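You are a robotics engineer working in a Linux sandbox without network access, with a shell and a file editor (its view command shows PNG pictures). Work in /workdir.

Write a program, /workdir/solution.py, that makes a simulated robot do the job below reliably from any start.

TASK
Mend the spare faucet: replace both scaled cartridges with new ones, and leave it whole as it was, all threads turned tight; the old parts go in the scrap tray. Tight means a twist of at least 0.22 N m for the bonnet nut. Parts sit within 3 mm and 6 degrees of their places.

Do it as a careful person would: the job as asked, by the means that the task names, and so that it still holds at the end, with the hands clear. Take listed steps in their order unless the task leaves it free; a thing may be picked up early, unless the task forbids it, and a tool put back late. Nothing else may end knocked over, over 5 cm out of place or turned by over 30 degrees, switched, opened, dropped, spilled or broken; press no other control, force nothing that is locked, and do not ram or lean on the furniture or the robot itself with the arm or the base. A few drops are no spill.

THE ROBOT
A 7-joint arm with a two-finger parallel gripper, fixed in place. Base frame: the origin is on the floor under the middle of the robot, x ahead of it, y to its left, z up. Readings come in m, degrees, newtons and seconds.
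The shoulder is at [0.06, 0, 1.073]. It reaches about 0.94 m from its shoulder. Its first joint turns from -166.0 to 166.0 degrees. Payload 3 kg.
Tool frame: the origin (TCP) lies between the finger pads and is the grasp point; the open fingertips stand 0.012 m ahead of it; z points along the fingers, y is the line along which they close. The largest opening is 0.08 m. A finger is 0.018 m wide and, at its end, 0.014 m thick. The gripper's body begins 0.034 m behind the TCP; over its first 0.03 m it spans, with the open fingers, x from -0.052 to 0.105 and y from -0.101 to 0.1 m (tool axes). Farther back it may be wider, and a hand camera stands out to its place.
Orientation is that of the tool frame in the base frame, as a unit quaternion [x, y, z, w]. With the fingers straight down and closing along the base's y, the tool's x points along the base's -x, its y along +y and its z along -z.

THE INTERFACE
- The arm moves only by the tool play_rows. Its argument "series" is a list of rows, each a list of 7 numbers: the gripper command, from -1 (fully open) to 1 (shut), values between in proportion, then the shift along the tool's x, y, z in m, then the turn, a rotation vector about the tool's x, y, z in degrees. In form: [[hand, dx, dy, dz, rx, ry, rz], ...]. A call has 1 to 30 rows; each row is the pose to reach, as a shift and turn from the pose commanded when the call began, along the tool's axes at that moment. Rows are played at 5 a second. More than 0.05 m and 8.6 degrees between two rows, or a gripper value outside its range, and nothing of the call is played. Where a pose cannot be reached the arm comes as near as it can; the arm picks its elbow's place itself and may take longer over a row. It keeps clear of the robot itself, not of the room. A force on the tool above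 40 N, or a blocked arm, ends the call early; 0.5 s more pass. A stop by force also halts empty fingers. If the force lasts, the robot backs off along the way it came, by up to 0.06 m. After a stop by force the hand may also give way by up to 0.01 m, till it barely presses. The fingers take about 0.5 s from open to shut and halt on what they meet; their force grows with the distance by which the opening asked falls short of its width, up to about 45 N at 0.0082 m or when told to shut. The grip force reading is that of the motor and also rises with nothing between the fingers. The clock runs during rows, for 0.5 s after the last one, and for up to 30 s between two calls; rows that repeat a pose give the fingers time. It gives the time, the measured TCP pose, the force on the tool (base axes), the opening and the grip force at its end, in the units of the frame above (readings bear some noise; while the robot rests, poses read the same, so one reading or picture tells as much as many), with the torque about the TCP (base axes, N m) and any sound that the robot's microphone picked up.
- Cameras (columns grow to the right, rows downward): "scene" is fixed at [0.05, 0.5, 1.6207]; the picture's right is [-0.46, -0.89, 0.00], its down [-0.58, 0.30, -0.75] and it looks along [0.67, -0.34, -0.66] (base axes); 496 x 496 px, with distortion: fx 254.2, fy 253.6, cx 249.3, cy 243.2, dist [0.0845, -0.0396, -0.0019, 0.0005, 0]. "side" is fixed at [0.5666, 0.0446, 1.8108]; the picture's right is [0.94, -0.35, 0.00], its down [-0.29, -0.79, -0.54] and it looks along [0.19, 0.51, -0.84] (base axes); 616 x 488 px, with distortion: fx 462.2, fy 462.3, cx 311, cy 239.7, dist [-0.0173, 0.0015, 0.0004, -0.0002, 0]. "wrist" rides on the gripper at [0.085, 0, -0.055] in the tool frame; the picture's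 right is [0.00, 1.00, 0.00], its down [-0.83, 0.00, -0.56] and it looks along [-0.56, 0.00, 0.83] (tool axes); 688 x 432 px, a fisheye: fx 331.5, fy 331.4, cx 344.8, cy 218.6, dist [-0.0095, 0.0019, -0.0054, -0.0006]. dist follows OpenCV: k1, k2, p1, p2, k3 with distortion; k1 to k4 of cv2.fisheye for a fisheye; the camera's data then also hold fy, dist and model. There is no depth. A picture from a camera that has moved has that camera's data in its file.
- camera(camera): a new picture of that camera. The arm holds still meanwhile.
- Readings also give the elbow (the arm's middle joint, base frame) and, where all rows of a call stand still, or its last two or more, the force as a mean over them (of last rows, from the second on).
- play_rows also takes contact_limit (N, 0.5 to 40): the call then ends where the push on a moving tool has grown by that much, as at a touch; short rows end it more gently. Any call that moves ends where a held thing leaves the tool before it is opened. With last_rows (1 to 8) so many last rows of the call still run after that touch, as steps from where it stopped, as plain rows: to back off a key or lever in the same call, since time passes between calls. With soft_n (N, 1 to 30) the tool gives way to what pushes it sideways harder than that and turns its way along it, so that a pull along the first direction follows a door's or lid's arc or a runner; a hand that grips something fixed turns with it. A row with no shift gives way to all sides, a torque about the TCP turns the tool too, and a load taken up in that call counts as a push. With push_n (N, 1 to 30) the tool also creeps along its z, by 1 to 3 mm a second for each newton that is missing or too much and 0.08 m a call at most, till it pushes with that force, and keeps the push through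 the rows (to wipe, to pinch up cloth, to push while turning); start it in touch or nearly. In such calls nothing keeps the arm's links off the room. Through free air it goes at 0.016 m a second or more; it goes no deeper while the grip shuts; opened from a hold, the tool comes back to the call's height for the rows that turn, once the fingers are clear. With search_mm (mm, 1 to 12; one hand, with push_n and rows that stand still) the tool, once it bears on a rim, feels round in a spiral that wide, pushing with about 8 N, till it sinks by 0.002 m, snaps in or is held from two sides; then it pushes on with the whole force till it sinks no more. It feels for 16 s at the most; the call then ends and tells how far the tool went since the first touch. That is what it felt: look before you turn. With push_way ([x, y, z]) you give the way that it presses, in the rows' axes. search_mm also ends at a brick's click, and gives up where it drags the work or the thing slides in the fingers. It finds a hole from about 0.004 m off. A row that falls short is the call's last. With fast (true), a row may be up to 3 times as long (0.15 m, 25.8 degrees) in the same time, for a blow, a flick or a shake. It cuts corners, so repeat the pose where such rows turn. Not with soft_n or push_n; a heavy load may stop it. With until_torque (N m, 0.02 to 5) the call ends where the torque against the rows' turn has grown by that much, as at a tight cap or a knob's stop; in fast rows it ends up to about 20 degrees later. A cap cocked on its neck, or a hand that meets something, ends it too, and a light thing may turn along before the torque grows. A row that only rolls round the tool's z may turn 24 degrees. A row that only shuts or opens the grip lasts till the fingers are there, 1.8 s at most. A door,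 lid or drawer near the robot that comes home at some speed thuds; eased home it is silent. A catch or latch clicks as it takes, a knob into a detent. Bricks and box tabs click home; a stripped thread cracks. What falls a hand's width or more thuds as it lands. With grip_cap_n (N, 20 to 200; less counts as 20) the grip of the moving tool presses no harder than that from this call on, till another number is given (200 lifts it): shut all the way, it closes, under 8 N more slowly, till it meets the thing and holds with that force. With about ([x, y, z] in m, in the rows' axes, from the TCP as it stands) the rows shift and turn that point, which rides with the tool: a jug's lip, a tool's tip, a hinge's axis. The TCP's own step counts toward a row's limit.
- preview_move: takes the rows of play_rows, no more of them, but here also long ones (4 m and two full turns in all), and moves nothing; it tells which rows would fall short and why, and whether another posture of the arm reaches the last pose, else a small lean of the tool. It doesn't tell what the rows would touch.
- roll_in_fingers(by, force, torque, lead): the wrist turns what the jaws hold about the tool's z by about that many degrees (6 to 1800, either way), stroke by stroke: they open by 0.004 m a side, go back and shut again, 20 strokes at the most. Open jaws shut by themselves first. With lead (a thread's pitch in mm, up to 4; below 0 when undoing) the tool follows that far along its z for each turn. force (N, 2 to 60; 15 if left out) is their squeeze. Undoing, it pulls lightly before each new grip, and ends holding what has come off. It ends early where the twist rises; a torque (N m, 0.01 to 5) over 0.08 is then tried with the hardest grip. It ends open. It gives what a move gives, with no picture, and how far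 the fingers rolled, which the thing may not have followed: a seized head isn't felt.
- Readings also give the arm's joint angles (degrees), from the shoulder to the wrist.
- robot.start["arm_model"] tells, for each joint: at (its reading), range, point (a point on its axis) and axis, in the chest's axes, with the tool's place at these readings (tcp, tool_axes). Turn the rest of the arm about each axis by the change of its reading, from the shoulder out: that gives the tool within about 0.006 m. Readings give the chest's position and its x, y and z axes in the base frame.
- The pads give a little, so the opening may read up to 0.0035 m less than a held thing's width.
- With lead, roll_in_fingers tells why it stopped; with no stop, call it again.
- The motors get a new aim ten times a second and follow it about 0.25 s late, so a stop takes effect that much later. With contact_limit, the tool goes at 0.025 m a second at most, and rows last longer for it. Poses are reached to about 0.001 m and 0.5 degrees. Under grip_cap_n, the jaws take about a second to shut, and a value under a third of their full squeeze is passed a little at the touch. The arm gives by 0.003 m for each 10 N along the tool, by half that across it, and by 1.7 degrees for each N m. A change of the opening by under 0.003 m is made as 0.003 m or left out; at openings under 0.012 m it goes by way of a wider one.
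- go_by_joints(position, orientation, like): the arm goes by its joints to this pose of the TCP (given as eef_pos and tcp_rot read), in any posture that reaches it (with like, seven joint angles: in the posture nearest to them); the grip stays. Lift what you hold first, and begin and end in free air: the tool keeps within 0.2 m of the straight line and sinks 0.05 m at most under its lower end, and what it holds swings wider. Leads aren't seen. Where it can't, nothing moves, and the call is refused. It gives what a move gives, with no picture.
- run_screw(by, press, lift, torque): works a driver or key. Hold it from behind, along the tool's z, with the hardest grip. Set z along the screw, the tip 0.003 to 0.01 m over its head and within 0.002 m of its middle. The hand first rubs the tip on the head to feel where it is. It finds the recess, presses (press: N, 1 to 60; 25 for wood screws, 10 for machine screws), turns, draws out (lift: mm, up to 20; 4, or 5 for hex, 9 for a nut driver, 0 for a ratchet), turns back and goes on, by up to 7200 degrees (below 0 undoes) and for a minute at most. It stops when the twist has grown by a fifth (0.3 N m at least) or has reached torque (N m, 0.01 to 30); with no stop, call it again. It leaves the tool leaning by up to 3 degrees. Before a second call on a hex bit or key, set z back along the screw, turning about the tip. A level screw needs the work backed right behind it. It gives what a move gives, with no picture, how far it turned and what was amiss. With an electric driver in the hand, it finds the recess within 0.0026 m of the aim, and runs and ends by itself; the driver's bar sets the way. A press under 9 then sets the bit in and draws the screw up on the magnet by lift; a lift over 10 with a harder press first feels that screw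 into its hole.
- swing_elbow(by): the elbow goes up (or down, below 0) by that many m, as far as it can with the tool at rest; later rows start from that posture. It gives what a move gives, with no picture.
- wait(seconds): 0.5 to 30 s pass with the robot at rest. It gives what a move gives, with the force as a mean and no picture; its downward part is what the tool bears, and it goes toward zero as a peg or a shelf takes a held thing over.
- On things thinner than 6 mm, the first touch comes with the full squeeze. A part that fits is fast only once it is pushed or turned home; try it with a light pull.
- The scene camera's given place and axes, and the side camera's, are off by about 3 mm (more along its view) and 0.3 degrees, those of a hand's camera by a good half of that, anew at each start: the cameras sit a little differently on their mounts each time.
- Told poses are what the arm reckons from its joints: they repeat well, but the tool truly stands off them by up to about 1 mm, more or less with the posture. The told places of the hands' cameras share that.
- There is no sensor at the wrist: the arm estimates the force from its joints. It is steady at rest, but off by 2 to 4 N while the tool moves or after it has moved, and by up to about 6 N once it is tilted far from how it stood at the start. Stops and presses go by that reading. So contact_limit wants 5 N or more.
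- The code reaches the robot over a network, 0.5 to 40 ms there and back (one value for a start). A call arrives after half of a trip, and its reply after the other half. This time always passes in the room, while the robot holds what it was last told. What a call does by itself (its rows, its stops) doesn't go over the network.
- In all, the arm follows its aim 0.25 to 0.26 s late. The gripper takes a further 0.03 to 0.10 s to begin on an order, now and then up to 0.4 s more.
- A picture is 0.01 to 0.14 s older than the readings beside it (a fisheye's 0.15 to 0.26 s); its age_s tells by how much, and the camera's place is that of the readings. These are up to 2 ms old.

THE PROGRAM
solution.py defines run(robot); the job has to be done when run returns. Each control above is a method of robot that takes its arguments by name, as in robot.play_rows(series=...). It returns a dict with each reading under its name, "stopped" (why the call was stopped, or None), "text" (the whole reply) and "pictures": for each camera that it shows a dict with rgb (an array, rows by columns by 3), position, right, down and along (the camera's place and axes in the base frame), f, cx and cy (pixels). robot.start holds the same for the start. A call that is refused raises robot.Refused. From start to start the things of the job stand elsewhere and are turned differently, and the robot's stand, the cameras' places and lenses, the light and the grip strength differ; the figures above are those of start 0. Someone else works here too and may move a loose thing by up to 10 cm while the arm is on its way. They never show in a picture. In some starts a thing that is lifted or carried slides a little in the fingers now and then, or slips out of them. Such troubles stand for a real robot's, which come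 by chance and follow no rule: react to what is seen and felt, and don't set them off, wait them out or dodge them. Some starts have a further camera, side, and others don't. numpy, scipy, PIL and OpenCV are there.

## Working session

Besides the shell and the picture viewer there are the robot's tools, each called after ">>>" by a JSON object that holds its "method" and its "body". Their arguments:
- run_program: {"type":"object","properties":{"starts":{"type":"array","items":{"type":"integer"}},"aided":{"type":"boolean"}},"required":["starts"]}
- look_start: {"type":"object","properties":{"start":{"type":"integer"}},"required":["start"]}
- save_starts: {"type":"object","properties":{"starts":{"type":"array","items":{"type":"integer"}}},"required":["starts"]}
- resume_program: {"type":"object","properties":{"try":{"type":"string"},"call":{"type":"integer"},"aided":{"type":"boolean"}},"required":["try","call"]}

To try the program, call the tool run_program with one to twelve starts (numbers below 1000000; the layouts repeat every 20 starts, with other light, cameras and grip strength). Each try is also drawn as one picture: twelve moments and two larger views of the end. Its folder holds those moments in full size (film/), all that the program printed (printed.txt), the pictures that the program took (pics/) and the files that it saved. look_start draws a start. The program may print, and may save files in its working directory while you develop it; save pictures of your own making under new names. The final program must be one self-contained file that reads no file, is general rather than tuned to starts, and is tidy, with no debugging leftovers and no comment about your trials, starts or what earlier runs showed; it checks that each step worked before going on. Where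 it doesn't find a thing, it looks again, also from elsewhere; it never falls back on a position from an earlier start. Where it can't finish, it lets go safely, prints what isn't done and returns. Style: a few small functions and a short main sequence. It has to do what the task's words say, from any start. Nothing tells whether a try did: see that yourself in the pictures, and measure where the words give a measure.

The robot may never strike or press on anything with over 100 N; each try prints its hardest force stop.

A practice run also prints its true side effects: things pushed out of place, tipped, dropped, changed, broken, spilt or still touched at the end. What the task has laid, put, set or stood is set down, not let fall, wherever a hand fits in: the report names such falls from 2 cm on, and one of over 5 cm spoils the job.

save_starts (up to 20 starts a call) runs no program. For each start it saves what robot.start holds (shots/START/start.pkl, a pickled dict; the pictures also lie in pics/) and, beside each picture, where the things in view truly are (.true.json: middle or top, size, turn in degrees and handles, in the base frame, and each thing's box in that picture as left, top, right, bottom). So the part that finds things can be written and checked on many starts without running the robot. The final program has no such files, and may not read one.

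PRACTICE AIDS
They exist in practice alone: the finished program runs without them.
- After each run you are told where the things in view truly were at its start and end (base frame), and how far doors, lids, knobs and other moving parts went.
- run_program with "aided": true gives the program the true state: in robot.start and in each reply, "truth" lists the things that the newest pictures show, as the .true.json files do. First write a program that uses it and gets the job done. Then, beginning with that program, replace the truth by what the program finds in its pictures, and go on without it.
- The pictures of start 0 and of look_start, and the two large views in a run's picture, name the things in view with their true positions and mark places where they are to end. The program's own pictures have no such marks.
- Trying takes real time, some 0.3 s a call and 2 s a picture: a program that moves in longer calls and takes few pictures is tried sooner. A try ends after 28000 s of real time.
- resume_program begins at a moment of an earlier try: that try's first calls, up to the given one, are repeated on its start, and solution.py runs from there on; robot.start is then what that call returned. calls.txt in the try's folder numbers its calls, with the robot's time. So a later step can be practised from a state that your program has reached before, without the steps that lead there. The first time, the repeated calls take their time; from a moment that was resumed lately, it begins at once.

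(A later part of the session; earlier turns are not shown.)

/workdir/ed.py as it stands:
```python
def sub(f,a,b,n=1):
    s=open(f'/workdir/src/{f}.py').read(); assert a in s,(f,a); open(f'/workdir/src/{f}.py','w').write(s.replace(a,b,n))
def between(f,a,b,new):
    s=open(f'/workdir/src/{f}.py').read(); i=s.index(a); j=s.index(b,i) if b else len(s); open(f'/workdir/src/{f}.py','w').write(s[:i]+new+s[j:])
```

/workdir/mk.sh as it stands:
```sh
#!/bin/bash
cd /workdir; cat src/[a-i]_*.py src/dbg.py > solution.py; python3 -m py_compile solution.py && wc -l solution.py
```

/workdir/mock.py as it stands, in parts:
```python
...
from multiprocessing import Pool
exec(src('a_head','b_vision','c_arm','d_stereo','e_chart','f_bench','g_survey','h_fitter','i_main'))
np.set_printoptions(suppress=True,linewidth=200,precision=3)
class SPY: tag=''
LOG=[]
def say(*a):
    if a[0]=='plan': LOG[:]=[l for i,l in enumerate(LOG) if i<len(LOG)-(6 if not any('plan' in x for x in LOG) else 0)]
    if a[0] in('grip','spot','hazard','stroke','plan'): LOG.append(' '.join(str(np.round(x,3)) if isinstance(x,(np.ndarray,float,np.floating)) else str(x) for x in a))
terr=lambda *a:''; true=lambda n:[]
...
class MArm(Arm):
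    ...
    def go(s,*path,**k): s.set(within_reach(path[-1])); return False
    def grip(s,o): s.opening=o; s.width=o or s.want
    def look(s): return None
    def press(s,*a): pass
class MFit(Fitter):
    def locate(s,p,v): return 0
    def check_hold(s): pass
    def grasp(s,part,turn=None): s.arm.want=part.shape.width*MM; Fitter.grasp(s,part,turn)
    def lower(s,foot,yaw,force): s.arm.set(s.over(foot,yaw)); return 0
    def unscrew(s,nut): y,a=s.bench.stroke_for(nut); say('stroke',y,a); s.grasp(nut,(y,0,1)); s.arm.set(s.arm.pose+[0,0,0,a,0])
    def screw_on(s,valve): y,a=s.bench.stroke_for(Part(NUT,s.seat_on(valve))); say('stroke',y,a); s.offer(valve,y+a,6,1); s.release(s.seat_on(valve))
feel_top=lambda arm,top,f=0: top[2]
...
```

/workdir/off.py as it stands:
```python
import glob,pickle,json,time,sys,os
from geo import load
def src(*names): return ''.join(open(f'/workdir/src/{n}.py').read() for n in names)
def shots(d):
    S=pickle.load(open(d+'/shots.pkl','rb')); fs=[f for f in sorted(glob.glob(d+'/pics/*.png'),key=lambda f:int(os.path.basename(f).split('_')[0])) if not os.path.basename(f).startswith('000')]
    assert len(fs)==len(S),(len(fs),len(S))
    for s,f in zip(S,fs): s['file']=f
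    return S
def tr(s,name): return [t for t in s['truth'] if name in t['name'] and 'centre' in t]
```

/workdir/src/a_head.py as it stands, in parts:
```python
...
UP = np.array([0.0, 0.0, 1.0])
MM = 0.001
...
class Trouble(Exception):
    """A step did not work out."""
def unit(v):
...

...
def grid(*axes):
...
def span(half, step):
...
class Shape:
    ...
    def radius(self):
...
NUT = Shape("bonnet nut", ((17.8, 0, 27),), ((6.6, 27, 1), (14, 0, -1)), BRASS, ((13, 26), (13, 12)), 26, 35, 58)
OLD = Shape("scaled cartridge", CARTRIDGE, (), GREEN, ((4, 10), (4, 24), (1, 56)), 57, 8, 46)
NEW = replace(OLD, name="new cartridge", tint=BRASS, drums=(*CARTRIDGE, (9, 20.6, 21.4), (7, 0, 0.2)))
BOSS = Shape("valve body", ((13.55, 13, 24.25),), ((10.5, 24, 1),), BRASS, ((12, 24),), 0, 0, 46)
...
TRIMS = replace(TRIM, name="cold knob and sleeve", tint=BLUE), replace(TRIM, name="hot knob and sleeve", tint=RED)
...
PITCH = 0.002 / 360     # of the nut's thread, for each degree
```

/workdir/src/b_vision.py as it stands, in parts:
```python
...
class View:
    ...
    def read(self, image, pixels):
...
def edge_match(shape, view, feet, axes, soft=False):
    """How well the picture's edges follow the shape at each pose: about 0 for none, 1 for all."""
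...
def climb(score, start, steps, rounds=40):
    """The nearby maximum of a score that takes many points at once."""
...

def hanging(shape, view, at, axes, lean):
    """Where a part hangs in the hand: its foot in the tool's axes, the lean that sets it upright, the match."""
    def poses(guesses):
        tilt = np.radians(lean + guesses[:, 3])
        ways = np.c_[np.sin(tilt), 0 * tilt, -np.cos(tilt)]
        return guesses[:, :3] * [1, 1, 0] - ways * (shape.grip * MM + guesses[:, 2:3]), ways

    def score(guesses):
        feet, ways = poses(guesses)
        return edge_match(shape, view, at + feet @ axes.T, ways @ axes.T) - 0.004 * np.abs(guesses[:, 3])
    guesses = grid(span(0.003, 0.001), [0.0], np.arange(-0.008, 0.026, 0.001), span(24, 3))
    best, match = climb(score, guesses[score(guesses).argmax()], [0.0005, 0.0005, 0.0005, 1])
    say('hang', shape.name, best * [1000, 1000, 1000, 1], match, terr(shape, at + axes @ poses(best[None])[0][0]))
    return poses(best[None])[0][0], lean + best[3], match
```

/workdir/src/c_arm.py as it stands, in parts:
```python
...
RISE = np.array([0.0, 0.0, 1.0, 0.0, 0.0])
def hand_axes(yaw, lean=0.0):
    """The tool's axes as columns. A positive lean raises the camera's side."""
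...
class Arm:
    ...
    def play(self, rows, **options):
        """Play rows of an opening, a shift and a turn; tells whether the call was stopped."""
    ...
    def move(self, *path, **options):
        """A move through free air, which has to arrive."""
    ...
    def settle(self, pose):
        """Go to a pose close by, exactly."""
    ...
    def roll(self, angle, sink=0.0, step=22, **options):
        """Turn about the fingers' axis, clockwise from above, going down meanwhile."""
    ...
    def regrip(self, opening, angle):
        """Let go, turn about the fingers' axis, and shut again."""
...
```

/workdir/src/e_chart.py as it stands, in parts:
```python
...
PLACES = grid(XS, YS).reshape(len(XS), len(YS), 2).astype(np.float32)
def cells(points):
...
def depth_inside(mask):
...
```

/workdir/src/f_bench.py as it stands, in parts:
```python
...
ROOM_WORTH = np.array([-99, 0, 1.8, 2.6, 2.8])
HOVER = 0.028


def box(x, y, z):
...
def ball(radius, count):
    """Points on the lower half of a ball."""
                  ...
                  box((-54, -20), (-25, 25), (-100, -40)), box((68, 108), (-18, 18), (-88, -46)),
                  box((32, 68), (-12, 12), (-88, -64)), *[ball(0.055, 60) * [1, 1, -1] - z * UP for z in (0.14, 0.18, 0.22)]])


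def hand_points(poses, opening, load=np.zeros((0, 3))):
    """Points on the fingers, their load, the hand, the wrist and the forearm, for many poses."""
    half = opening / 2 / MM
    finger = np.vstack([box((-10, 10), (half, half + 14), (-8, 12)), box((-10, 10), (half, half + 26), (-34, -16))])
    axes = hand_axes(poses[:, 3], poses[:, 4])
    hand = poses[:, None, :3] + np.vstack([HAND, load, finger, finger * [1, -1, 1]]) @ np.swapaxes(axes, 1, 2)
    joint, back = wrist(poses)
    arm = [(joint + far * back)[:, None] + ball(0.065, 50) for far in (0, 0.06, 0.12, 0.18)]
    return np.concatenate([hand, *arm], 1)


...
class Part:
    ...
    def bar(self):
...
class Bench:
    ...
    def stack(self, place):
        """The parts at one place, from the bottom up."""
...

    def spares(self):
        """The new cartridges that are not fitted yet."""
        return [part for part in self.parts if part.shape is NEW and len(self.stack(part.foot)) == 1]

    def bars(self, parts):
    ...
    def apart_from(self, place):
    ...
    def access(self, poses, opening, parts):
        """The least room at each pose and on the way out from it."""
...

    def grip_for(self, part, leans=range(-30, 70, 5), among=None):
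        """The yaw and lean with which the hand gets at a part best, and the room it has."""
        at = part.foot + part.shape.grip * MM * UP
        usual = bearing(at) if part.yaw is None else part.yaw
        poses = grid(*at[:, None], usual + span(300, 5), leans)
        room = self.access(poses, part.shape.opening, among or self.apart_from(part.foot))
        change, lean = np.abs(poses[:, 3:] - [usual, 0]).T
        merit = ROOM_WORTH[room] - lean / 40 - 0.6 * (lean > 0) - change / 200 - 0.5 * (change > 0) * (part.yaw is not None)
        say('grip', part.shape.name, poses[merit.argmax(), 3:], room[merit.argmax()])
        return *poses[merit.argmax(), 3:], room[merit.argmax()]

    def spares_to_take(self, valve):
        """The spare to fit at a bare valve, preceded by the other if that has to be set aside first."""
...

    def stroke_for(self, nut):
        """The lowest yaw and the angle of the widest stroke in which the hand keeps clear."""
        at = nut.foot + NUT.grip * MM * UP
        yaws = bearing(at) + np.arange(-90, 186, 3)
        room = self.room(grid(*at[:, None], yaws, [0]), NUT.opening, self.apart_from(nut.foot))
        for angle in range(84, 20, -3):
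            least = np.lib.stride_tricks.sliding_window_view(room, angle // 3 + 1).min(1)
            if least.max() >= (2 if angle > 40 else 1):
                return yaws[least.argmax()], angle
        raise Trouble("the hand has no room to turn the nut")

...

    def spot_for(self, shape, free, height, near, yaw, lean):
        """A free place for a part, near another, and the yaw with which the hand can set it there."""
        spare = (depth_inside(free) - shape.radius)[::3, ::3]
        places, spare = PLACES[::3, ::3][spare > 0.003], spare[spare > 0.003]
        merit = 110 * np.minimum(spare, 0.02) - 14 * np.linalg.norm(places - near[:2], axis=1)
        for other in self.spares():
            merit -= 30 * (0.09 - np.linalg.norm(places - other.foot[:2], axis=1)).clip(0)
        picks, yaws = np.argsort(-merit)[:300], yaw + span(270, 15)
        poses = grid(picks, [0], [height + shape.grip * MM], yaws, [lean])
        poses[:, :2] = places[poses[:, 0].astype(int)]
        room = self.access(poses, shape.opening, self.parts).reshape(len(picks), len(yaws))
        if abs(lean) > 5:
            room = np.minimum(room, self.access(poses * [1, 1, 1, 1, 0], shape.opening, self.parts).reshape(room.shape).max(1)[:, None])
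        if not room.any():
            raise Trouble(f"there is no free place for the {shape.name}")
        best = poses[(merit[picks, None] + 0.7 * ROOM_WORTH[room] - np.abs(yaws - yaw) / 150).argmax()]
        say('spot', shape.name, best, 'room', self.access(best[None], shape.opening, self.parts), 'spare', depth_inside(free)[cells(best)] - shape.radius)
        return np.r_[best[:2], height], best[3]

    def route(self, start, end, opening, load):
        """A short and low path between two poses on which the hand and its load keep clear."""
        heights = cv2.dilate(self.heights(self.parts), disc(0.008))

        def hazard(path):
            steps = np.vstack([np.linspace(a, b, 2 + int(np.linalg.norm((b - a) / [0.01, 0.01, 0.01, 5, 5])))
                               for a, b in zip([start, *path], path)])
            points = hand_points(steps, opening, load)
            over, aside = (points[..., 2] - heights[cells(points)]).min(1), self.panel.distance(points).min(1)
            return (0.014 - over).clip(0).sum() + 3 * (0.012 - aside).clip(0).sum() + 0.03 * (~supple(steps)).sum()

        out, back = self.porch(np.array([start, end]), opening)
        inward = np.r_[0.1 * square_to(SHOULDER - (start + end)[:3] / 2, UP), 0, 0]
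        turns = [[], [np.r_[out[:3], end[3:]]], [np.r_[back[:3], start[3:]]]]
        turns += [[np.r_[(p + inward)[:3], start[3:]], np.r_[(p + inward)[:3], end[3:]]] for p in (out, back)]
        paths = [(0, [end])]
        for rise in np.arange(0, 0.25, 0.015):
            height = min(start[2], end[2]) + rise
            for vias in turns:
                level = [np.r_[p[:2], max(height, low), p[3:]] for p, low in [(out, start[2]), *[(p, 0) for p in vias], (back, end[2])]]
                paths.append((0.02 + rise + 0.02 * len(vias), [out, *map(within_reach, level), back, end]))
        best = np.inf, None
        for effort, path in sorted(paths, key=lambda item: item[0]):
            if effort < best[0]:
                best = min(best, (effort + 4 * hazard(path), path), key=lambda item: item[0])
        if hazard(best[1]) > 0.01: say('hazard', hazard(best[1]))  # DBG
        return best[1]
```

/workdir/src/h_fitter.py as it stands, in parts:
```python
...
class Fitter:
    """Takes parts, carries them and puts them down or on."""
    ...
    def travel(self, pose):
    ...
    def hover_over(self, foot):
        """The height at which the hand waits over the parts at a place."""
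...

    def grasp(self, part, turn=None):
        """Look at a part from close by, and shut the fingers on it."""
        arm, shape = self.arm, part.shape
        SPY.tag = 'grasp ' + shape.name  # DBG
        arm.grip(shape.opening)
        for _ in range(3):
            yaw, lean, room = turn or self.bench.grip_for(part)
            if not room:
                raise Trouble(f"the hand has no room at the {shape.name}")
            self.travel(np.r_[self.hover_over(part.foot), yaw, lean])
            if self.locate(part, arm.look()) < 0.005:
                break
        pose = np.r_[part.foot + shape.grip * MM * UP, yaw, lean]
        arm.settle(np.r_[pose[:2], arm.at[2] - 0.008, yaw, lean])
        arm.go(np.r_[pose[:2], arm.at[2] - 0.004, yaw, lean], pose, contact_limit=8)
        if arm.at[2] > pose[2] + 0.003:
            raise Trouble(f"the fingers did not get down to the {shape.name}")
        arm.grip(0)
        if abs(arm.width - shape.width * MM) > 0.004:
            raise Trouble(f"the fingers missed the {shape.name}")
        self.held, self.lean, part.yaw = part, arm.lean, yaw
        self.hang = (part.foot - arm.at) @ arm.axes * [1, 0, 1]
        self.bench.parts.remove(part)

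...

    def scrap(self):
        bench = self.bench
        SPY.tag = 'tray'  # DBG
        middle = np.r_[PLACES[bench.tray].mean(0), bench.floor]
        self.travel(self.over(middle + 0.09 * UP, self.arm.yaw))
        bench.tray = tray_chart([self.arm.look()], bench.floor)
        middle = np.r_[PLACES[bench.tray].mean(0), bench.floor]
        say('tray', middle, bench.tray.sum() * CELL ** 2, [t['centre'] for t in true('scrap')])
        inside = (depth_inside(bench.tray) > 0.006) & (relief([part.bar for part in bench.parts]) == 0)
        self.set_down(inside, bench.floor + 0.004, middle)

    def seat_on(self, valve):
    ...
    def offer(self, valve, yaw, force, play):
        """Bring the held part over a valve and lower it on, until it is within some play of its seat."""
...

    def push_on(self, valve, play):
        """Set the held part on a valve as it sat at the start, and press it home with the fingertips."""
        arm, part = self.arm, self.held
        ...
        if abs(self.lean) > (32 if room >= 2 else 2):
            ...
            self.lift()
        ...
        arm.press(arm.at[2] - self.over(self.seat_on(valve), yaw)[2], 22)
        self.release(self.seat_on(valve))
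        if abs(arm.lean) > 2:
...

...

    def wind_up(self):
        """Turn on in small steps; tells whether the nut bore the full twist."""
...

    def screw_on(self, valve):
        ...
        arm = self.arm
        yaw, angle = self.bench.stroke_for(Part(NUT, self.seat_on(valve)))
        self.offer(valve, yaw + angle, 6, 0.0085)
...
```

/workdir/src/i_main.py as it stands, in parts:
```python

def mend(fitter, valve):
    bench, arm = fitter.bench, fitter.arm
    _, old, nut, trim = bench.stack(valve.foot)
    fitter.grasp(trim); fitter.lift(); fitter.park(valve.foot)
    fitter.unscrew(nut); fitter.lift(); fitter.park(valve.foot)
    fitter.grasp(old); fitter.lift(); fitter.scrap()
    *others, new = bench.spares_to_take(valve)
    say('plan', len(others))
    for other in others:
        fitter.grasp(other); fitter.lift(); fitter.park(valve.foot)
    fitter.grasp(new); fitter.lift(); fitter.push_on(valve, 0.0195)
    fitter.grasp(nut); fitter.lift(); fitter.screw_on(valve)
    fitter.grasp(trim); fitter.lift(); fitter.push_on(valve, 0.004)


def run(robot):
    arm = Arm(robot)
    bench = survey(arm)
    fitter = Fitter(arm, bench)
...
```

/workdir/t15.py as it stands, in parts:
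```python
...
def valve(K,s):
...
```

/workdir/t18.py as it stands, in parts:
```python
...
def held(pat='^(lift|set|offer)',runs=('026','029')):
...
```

```bash
cd /workdir && python3 - <<'E'
from ed import *
sub('f_bench',"for z in (0.14, 0.18, 0.22)]])\n","""for z in (0.14, 0.18, 0.22, 0.27)]])
# Balls that fill the forearm: how far back from the wrist, how far out to its left, and their radius.
FOREARM_BALLS = ((0, 0, 0.065), (0.06, 0, 0.065), (0.12, 0, 0.065), (0.18, 0, 0.065),
                 (0, 0.075, 0.065), (0.07, 0.08, 0.05), (0.13, 0.06, 0.055))
""")
sub('f_bench',"""    arm = [(joint + far * back)[:, None] + ball(0.065, 50) for far in (0, 0.06, 0.12, 0.18)]
""","""    left = unit(np.cross(axes[..., 2], back))
    arm = [(joint + far * back + out * left)[:, None] + ball(radius, 50) for far, out, radius in FOREARM_BALLS]
""")
between('f_bench','    def spot_for','    def route','''    def needed(self, places, shape):
        """Whether a part at each place would be in the way of the arm when it takes a spare."""
        needed = np.zeros(len(places), bool)
        for spare in self.spares():
            yaw, lean, _ = self.grip_for(spare, among=[part for part in self.parts if part.shape in (BOSS, *TRIMS)])
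            points = hand_points(np.r_[spare.foot + NEW.grip * MM * UP, yaw, lean][None], NEW.opening)[0]
            low = points[points[:, 2] < self.floor + max(shape.length + 0.02, 0.07)]
            needed |= cKDTree(low[:, :2]).query(places)[0] < shape.radius + 0.02
        return needed

    def spot_for(self, shape, free, height, near, yaw, lean):
        """A free place for a part, near another, and the yaw with which the hand can set it there."""
        spare = (depth_inside(free) - shape.radius)[::3, ::3]
        places, spare = PLACES[::3, ::3][spare > 0.003], spare[spare > 0.003]
        merit = 110 * np.minimum(spare, 0.02) - 14 * np.linalg.norm(places - near[:2], axis=1) - 2 * self.needed(places, shape)
        picks, yaws = np.argsort(-merit)[:300], yaw + span(270, 15)
        poses = grid(picks, [0], [height + shape.grip * MM], yaws, [lean])
        poses[:, :2] = places[poses[:, 0].astype(int)]
        room = self.access(poses, shape.opening, self.parts).reshape(len(picks), len(yaws))
        if abs(lean) > 5:
            room = np.minimum(room, self.access(poses * [1, 1, 1, 1, 0], shape.opening, self.parts).reshape(room.shape).max(1)[:, None])
        if not room.any():
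            raise Trouble(f"there is no free place for the {shape.name}")
        # Glass is charted lower than it is, so the fingers stay away from low things too.
        aside = hand_axes(poses[:, 3])[:, :2, 1] * (shape.opening / 2 + 0.01)
        apart = depth_inside(self.clutter < self.floor + 0.005)[cells(np.array([poses[:, :2] + aside, poses[:, :2] - aside]))].min(0)
        merit = merit[picks, None] + 0.7 * ROOM_WORTH[room] - np.abs(yaws - yaw) / 150 + 40 * apart.clip(0, 0.04).reshape(room.shape)
        best = poses[merit.argmax()]
        say('spot', shape.name, best, 'room', self.access(best[None], shape.opening, self.parts), 'spare', depth_inside(free)[cells(best)] - shape.radius, 'apart', apart[merit.argmax()])
        return np.r_[best[:2], height], best[3]

''')
sub('f_bench','''    def spares(self):
        """The new cartridges that are not fitted yet."""
        return [part for part in self.parts if part.shape is NEW and len(self.stack(part.foot)) == 1]
''','''    def fitted(self, part):
        return self.stack(part.foot)[0] in self.valves

    def spares(self):
        """The new cartridges that are not fitted yet."""
        return [part for part in self.parts if part.shape is NEW and not self.fitted(part)]
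''')
sub('f_bench','''    def stroke_for(self, nut):
        """The lowest yaw and the angle of the widest stroke in which the hand keeps clear."""
        at = nut.foot + NUT.grip * MM * UP
''','''    def stroke_for(self, valve):
        """The lowest yaw and the angle of the widest stroke in which the hand keeps clear at a valve's nut."""
        at = np.r_[valve[:2], self.floor + (NUT.seat + NUT.grip) * MM]
''')
sub('f_bench','self.apart_from(nut.foot))','self.apart_from(valve))')
sub('f_bench',"        poses = grid(*at[:, None], usual + span(300, 5), leans)\n","        poses = grid(*at[:, None], usual + span(300, 5), leans)\n")
between('b_vision','def hanging',None,'''def hanging(shape, view, at, axes, lean):
    """How far a held part has slid down and swung in the fingers; both 0 unless the picture clearly shows it."""
    def score(guesses):
        tilt = np.radians(lean + guesses[:, 3])
        ways = np.c_[np.sin(tilt), 0 * tilt, -np.cos(tilt)]
        feet = guesses[:, :3] * [1, 1, 0] - ways * (shape.grip * MM + guesses[:, 2:3])
        return edge_match(shape, view, at + feet @ axes.T, ways @ axes.T)
    unmoved = score(grid(span(0.002, 0.001), span(0.0005, 0.0005), span(0.003, 0.001), span(3, 1.5))).max()
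    guesses = grid(span(0.002, 0.001), [0.0], np.arange(-0.004, 0.022, 0.001), span(21, 3))
    best, match = climb(score, guesses[score(guesses).argmax()], [0.0005, 0.0005, 0.0005, 1])
    say('hang', shape.name, best * [1000, 1000, 1000, 1], match, unmoved)
    return best[2:] * (match > unmoved + 0.14)
''')
between('h_fitter','    def grasp(self','    def scrap','''    def grasp(self, part, yaw=None):
        """Look at a part from close by, and shut the fingers on it."""
        arm, shape, square = self.arm, part.shape, yaw
        SPY.tag = 'grasp ' + shape.name  # DBG
        arm.grip(shape.opening)
        for _ in range(3):
            yaw, lean, room = self.bench.grip_for(part, [0] if shape is NUT else LEANS) if square is None else (square, 0, 1)
            if not room:
                raise Trouble(f"the hand has no room at the {shape.name}")
            self.travel(np.r_[self.hover_over(part.foot), yaw, lean])
            if self.locate(part, arm.look()) < 0.005:
                break
        pose = np.r_[part.foot + shape.grip * MM * UP, yaw, lean]
        arm.settle(np.r_[pose[:2], arm.at[2] - 0.008, yaw, lean])
        arm.go(np.r_[pose[:2], arm.at[2] - 0.004, yaw, lean], pose, contact_limit=8)
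        if arm.at[2] > pose[2] + 0.003:
            raise Trouble(f"the fingers did not get down to the {shape.name}")
        arm.grip(0)
        if abs(arm.width - shape.width * MM) > 0.004:
            raise Trouble(f"the fingers missed the {shape.name}")
        self.held, self.lean, part.yaw = part, arm.lean, yaw
        self.hang = (part.foot - arm.at) @ arm.axes * [1, 0, 1]
        self.slid = False
        self.bench.parts.remove(part)

    def check_hold(self):
        """See how the part hangs in the fingers; gives the picture."""
        arm, shape = self.arm, self.held.shape
        view = arm.look()
        say('nominal', self.hang * 1000, terr(shape, arm.at + arm.axes @ self.hang))
        slide, swing = hanging(shape, view, arm.at, arm.axes, self.lean)
        if slide or swing:
            say('SLID')
        return view

    def unscrew(self, nut):
        """Undo the nut stroke by stroke, until it follows a light pull."""
        arm = self.arm
        yaw, angle = self.bench.stroke_for(nut.foot)
        say('stroke', yaw, angle)
        self.grasp(nut, yaw)
        SPY.tag = 'unscrew'  # DBG
        for turned in range(angle, 1800, angle):
            arm.roll(-angle, -angle * PITCH, step=7 if turned == angle else 22)
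            if turned > 1000:
                height = arm.at[2]
                arm.roll(0, -0.004)
                if arm.at[2] > height + 0.003:
                    return
                arm.roll(0, 0.004)
            arm.regrip(NUT.opening - 0.004, angle)
        raise Trouble("the nut does not come off")

    def work_loose(self, cartridge):
        """Twist a cartridge to and fro while drawing it up, so that its seals let go before the faucet lifts."""
        arm = self.arm
        yaw, angle = self.bench.stroke_for(cartridge.foot)
        self.grasp(cartridge, yaw)
        SPY.tag = 'loosen'  # DBG
        clear, half = arm.at[2] + 0.019, min(angle / 2, 22)
        for _ in range(8):
            turns = np.array([half, 2 * half, half, 0] * 4)
            arm.move(np.r_[arm.at, yaw, 0])
            arm.play([[0, 0, 0, -0.0006 * i, 0, 0, -turn] for i, turn in enumerate(turns, 1)], contact_limit=10)
            if arm.at[2] > clear:
                return
        raise Trouble(f"the {cartridge.shape.name} is stuck")

    def take(self, part):
        """Get a part off its place and draw it straight up, clear of what it sat on."""
        arm, fitted = self.arm, self.bench.fitted(part)
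        if fitted and part.shape is NUT:
            self.unscrew(part)
        elif fitted and part.shape in (OLD, NEW):
            self.work_loose(part)
        else:
            self.grasp(part)
        SPY.tag = 'lift ' + part.shape.name  # DBG
        if fitted and part.shape in TRIMS:  # DBG
            for i in range(7): arm.roll(0, -0.001)  # DBG
        top = max([part.foot[2] + 0.018, *[other.bar[3] for other in self.bench.stack(part.foot)]])
        start, end = arm.pose, self.over(np.r_[part.foot[:2], top + 0.014], arm.yaw)
        if arm.go(start + 0.012 * RISE, contact_limit=35) or arm.reply["wrist_force"][2] < -10:
            arm.go(start, contact_limit=25)
            self.release(part.foot)
            raise Trouble(f"the {part.shape.name} is stuck")
        arm.move(np.r_[start[:2], end[2], start[3:]], step=0.015)
        self.check_hold()

    def over(self, foot, yaw):
        """The hand's pose that has the held part upright with its foot at a place."""
        return np.r_[foot - hand_axes(yaw, self.lean) @ self.hang, yaw, self.lean]

    def lower(self, foot, yaw, force):
        """Go down until the held part bears; gives how far its foot is above the place."""
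        arm, pose = self.arm, self.over(foot, yaw)
        arm.settle(np.r_[pose[:2], arm.at[2] - 0.012, pose[3:]])
        for _ in range(3):
            before = arm.at[2]
            arm.go(np.r_[pose[:2], before - 0.004, pose[3:]], pose - 0.008 * RISE, contact_limit=force)
            if arm.at[2] < pose[2] + 0.003 or arm.at[2] > before - 0.001 or arm.reply["wrist_force"][2] > force / 2:
                break
        say('gap', (arm.at - pose[:3]) * 1000)
        return arm.at[2] - pose[2]

    def release(self, foot):
        arm, part = self.arm, self.held
        arm.grip(part.shape.opening)
        part.turned += arm.yaw - part.yaw
        part.foot, part.yaw, self.held = foot, arm.yaw, None
        self.bench.parts.append(part)
        arm.move(np.r_[arm.at[:2], self.hover_over(foot)[2], arm.yaw, arm.lean], step=0.015)

    def set_down(self, free, height, near):
        """Stand the held part on a free place; tries elsewhere if something is in the way."""
        shape = self.held.shape
        SPY.tag = 'set ' + shape.name  # DBG
        for _ in range(4):
            foot, yaw = self.bench.spot_for(shape, free, height, near, self.arm.yaw, self.lean)
            self.travel(self.over(foot + (HOVER + 0.005) * UP, yaw))
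            self.check_hold()
            if abs(self.lower(foot, yaw, 5)) < 0.006:
                return self.release(foot)
            self.arm.move(self.over(foot + 0.06 * UP, yaw))
            free = free & (np.linalg.norm(PLACES - foot[:2], axis=2) > 0.025)
        raise Trouble(f"the {shape.name} does not get down to the counter")

    def park(self, valve):
        self.set_down(self.bench.free(), self.bench.floor, valve.foot)

''')
sub('h_fitter','def scrap(self):','def scrap(self, _):')
between('h_fitter','    def push_on(self','    def wind_up','''    def push_on(self, valve):
        """Set the held part on a valve as it sat at the start, and press it home with the fingertips."""
        arm, part, seat = self.arm, self.held, self.seat_on(valve)
        yaw, _, room = self.bench.grip_for(Part(part.shape, seat, part.yaw - part.turned), [self.lean])
        if abs(self.lean) > (32 if room >= 2 else 2):
            self.park(valve)
            self.take(part)
            yaw, _, room = self.bench.grip_for(Part(part.shape, seat, part.yaw - part.turned), [self.lean])
        self.offer(valve, yaw, 8, 0.0195 if part.shape is NEW else 0.004)
        SPY.tag = 'push'  # DBG
        if part.shape is NEW:
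            arm.press(arm.at[2] - self.over(seat, yaw)[2], 22)
        self.release(self.seat_on_now(part, valve))
        if abs(arm.lean) > 2:
            yaw, _, _ = self.bench.grip_for(Part(part.shape, part.foot), [0])
            self.travel(np.r_[self.hover_over(part.foot), yaw, 0])
        top = part.foot + (part.shape.length + (0.0022 if part.shape in TRIMS else -0.0005)) * UP
        for force in (30, 33):
            proud = feel_top(arm, top, force) - top[2]
            say('top', part.shape.name, proud)
            if proud < 0.0015:
                return
        part.foot = part.foot + proud * UP
        raise Trouble(f"the {part.shape.name} does not go home")

''')
sub('h_fitter','self.release(self.seat_on_now(part, valve))','self.release(self.seat_on(valve))')
sub('h_fitter','self.bench.stroke_for(Part(NUT, self.seat_on(valve)))','self.bench.stroke_for(valve.foot)')
sub('f_bench','def grip_for(self, part, leans=range(-30, 70, 5), among=None)','def grip_for(self, part, leans=LEANS, among=None)')
sub('f_bench','HOVER = 0.028\n','HOVER = 0.028\nLEANS = range(-30, 70, 5)\n')
between('i_main','def mend','def run','''def mend(fitter, valve):
    bench = fitter.bench
    _, old, nut, trim = bench.stack(valve.foot)
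    def shift(part, put):
        fitter.take(part); put(valve)
    shift(trim, fitter.park)
    shift(nut, fitter.park)
    shift(old, fitter.scrap)
    *others, new = bench.spares_to_take(valve)
    say('plan', len(others))
    for other in others:
        shift(other, fitter.park)
    shift(new, fitter.push_on)
    shift(nut, fitter.screw_on)
    shift(trim, fitter.push_on)


''')
E
python3 - <<'E'
s=open('/workdir/mock.py').read()
s=s.replace("def grasp(s,part,turn=None): s.arm.want=part.shape.width*MM; Fitter.grasp(s,part,turn)","def grasp(s,part,yaw=None): s.arm.want=part.shape.width*MM; Fitter.grasp(s,part,yaw)\n    def work_loose(s,c): s.grasp(c,s.bench.stroke_for(c.foot)[0])")
s=s.replace("s.bench.stroke_for(nut); say('stroke',y,a); s.grasp(nut,(y,0,1))","s.bench.stroke_for(nut.foot); say('stroke',y,a); s.grasp(nut,y)").replace("s.bench.stroke_for(Part(NUT,s.seat_on(valve)))","s.bench.stroke_for(valve.foot)").replace("    def press(s,*a): pass","    def press(s,*a): pass\n    def roll(s,*a,**k): pass")
s=s.replace("def say(*a):\n    if a[0]=='plan': LOG[:]=[l for i,l in enumerate(LOG) if i<len(LOG)-(6 if not any('plan' in x for x in LOG) else 0)]","def say(*a):\n    if a[0]=='grip' and sys._getframe(2).f_code.co_name in('needed','spares_to_take'): return")
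open('/workdir/mock.py','w').write(s)
E
./mk.sh && time python3 mock.py | cut -c1-330
```

```text
1225 solution.py
0 64s new [ 47.066 -20. ] 4 | spot new [ 0.502 0.325 0.916 77.066 -20. ] room [4] spare 0.02 apart 0.038 | new [195.443 55. ] 2 | hazard 0.064 | new [135.443 55. ] 4 | spot new [ 0.51 0.543 0.916 180.443 55. ] room [4] spare 0.028 apart 0.103 | hazard 0.098 | new [75.443 0. ] 3 | new [90.443 0. ] 4 | new [77.066 0. ] 4 | new [47
1 42s new [53.044 0. ] 4 | new [53.044 0. ] 4 | new [123.516 -25. ] 3 | new [123.516 -25. ] 4 | new [29.741 0. ] 4
2 53s hazard 0.109 | hazard 0.126 | new [66.303 0. ] 4 | new [66.303 0. ] 4 | hazard 0.126 | hazard 0.116 | new [ 59.35 -30. ] 3 | new [ 79.35 -30. ] 4 | new [44.955 0. ] 4
3 48s new [ 46.819 -10. ] 4 | new [ 46.819 -10. ] 4 | new [51.485 0. ] 4 | new [77.377 0. ] 4 | new [77.377 0. ] 4 | hazard 0.012
4 61s new [48.278 0. ] 4 | new [48.278 0. ] 4 | new [52.356 0. ] 4 | new [52.356 0. ] 4
5 50s new [54.802 0. ] 4 | new [54.802 0. ] 4 | new [48.326 0. ] 3 | new [48.326 0. ] 4
6 45s new [ 90.306 -25. ] 4 | new [135.306 -25. ] 4 | new [48.211 0. ] 4 | new [30.671 0. ] 4 | new [30.671 0. ] 4
7 63s new [46.698 0. ] 4 | new [46.698 0. ] 4 | new [15.51 0. ] 4 | new [15.51 0. ] 4
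8 53s new [59.488 -5. ] 4 | new [59.488 -5. ] 4 | new [49.368 0. ] 4 | new [ 63.842 -10. ] 4 | new [ 63.842 -10. ] 4 | new [43.755 0. ] 4
9 52s new [93.894 0. ] 4 | new [93.894 0. ] 4 | hazard 0.013 | new [1.925 0. ] 3 | new [1.925 0. ] 4
10 51s new [ 70.228 -10. ] 4 | new [ 70.228 -10. ] 4 | new [45.059 0. ] 4 | new [29.303 0. ] 4 | new [29.303 0. ] 4
11 45s hazard 0.034 | new [201.151 50. ] 3 | new [131.151 50. ] 3 | spot new [ 0.51 0.543 0.917 171.151 50. ] room [4] spare 0.026 apart 0.088 | new [66.151 0. ] 3 | new [96.151 0. ] 4 | hazard 0.041 | new [54.046 -5. ] 4 | new [54.046 -5. ] 4 | new [33.335 0. ] 4
12 36s new [102.668 -15. ] 3 | new [122.668 -15. ] 4 | new [55.886 0. ] 4 | new [36.762 0. ] 4 | new [36.762 0. ] 4
13 37s new [ 51.73 -10. ] 4 | spot new [ 0.51 0.535 0.917 -23.27 -10. ] room [4] spare 0.023 apart 0.086 | new [-94.406 60. ] 4 | new [135.594 60. ] 4 | spot new [ 0.502 0.663 0.917 -49.406 60. ] room [2] spare 0.018 apart 0.052 | new [-9.406 0. ] 4 | new [-49.406 0. ] 4 | new [-28.27 0. ] 3 | new [46.73 0. ] 4
14 34s hazard 0.012 | new [211.531 35. ] 4 | new [146.531 35. ] 4 | spot new [ 0.45 0.632 0.917 181.531 35. ] room [4] spare 0.018 apart 0.061 | new [181.531 0. ] 3 | new [211.531 0. ] 4 | new [ 42.144 -10. ] 3 | new [ 42.144 -10. ] 4 | new [35.419 0. ] 4
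15 45s new [49.967 0. ] 4 | new [49.967 0. ] 4 | new [ 55.101 -20. ] 4 | new [ 55.101 -20. ] 4 | new [26.867 0. ] 4
16 59s hazard 0.034 | hazard 0.054 | new [ 70.36 -15. ] 4 | new [105.36 -15. ] 4 | new [43.719 0. ] 4 | hazard 0.051 | hazard 0.04 | new [ 58.962 -25. ] 3 | new [ 58.962 -25. ] 4 | new [36.191 0. ] 4
17 65s new [ 79.11 -15. ] 3 | new [114.11 -15. ] 4 | new [47.196 0. ] 4 | new [29.641 0. ] 4 | new [29.641 0. ] 4
18 75s new [38.198 0. ] 4 | new [38.198 0. ] 4 | new [69.206 0. ] 4 | new [69.206 0. ] 4
19 58s new [53.546 -5. ] 4 | new [53.546 -5. ] 4 | new [52.886 0. ] 4 | new [59.014 -5. ] 4 | new [59.014 -5. ] 4 | new [44.202 0. ] 4
real	8m48.349s
user	16m11.400s
sys	0m39.149s
```

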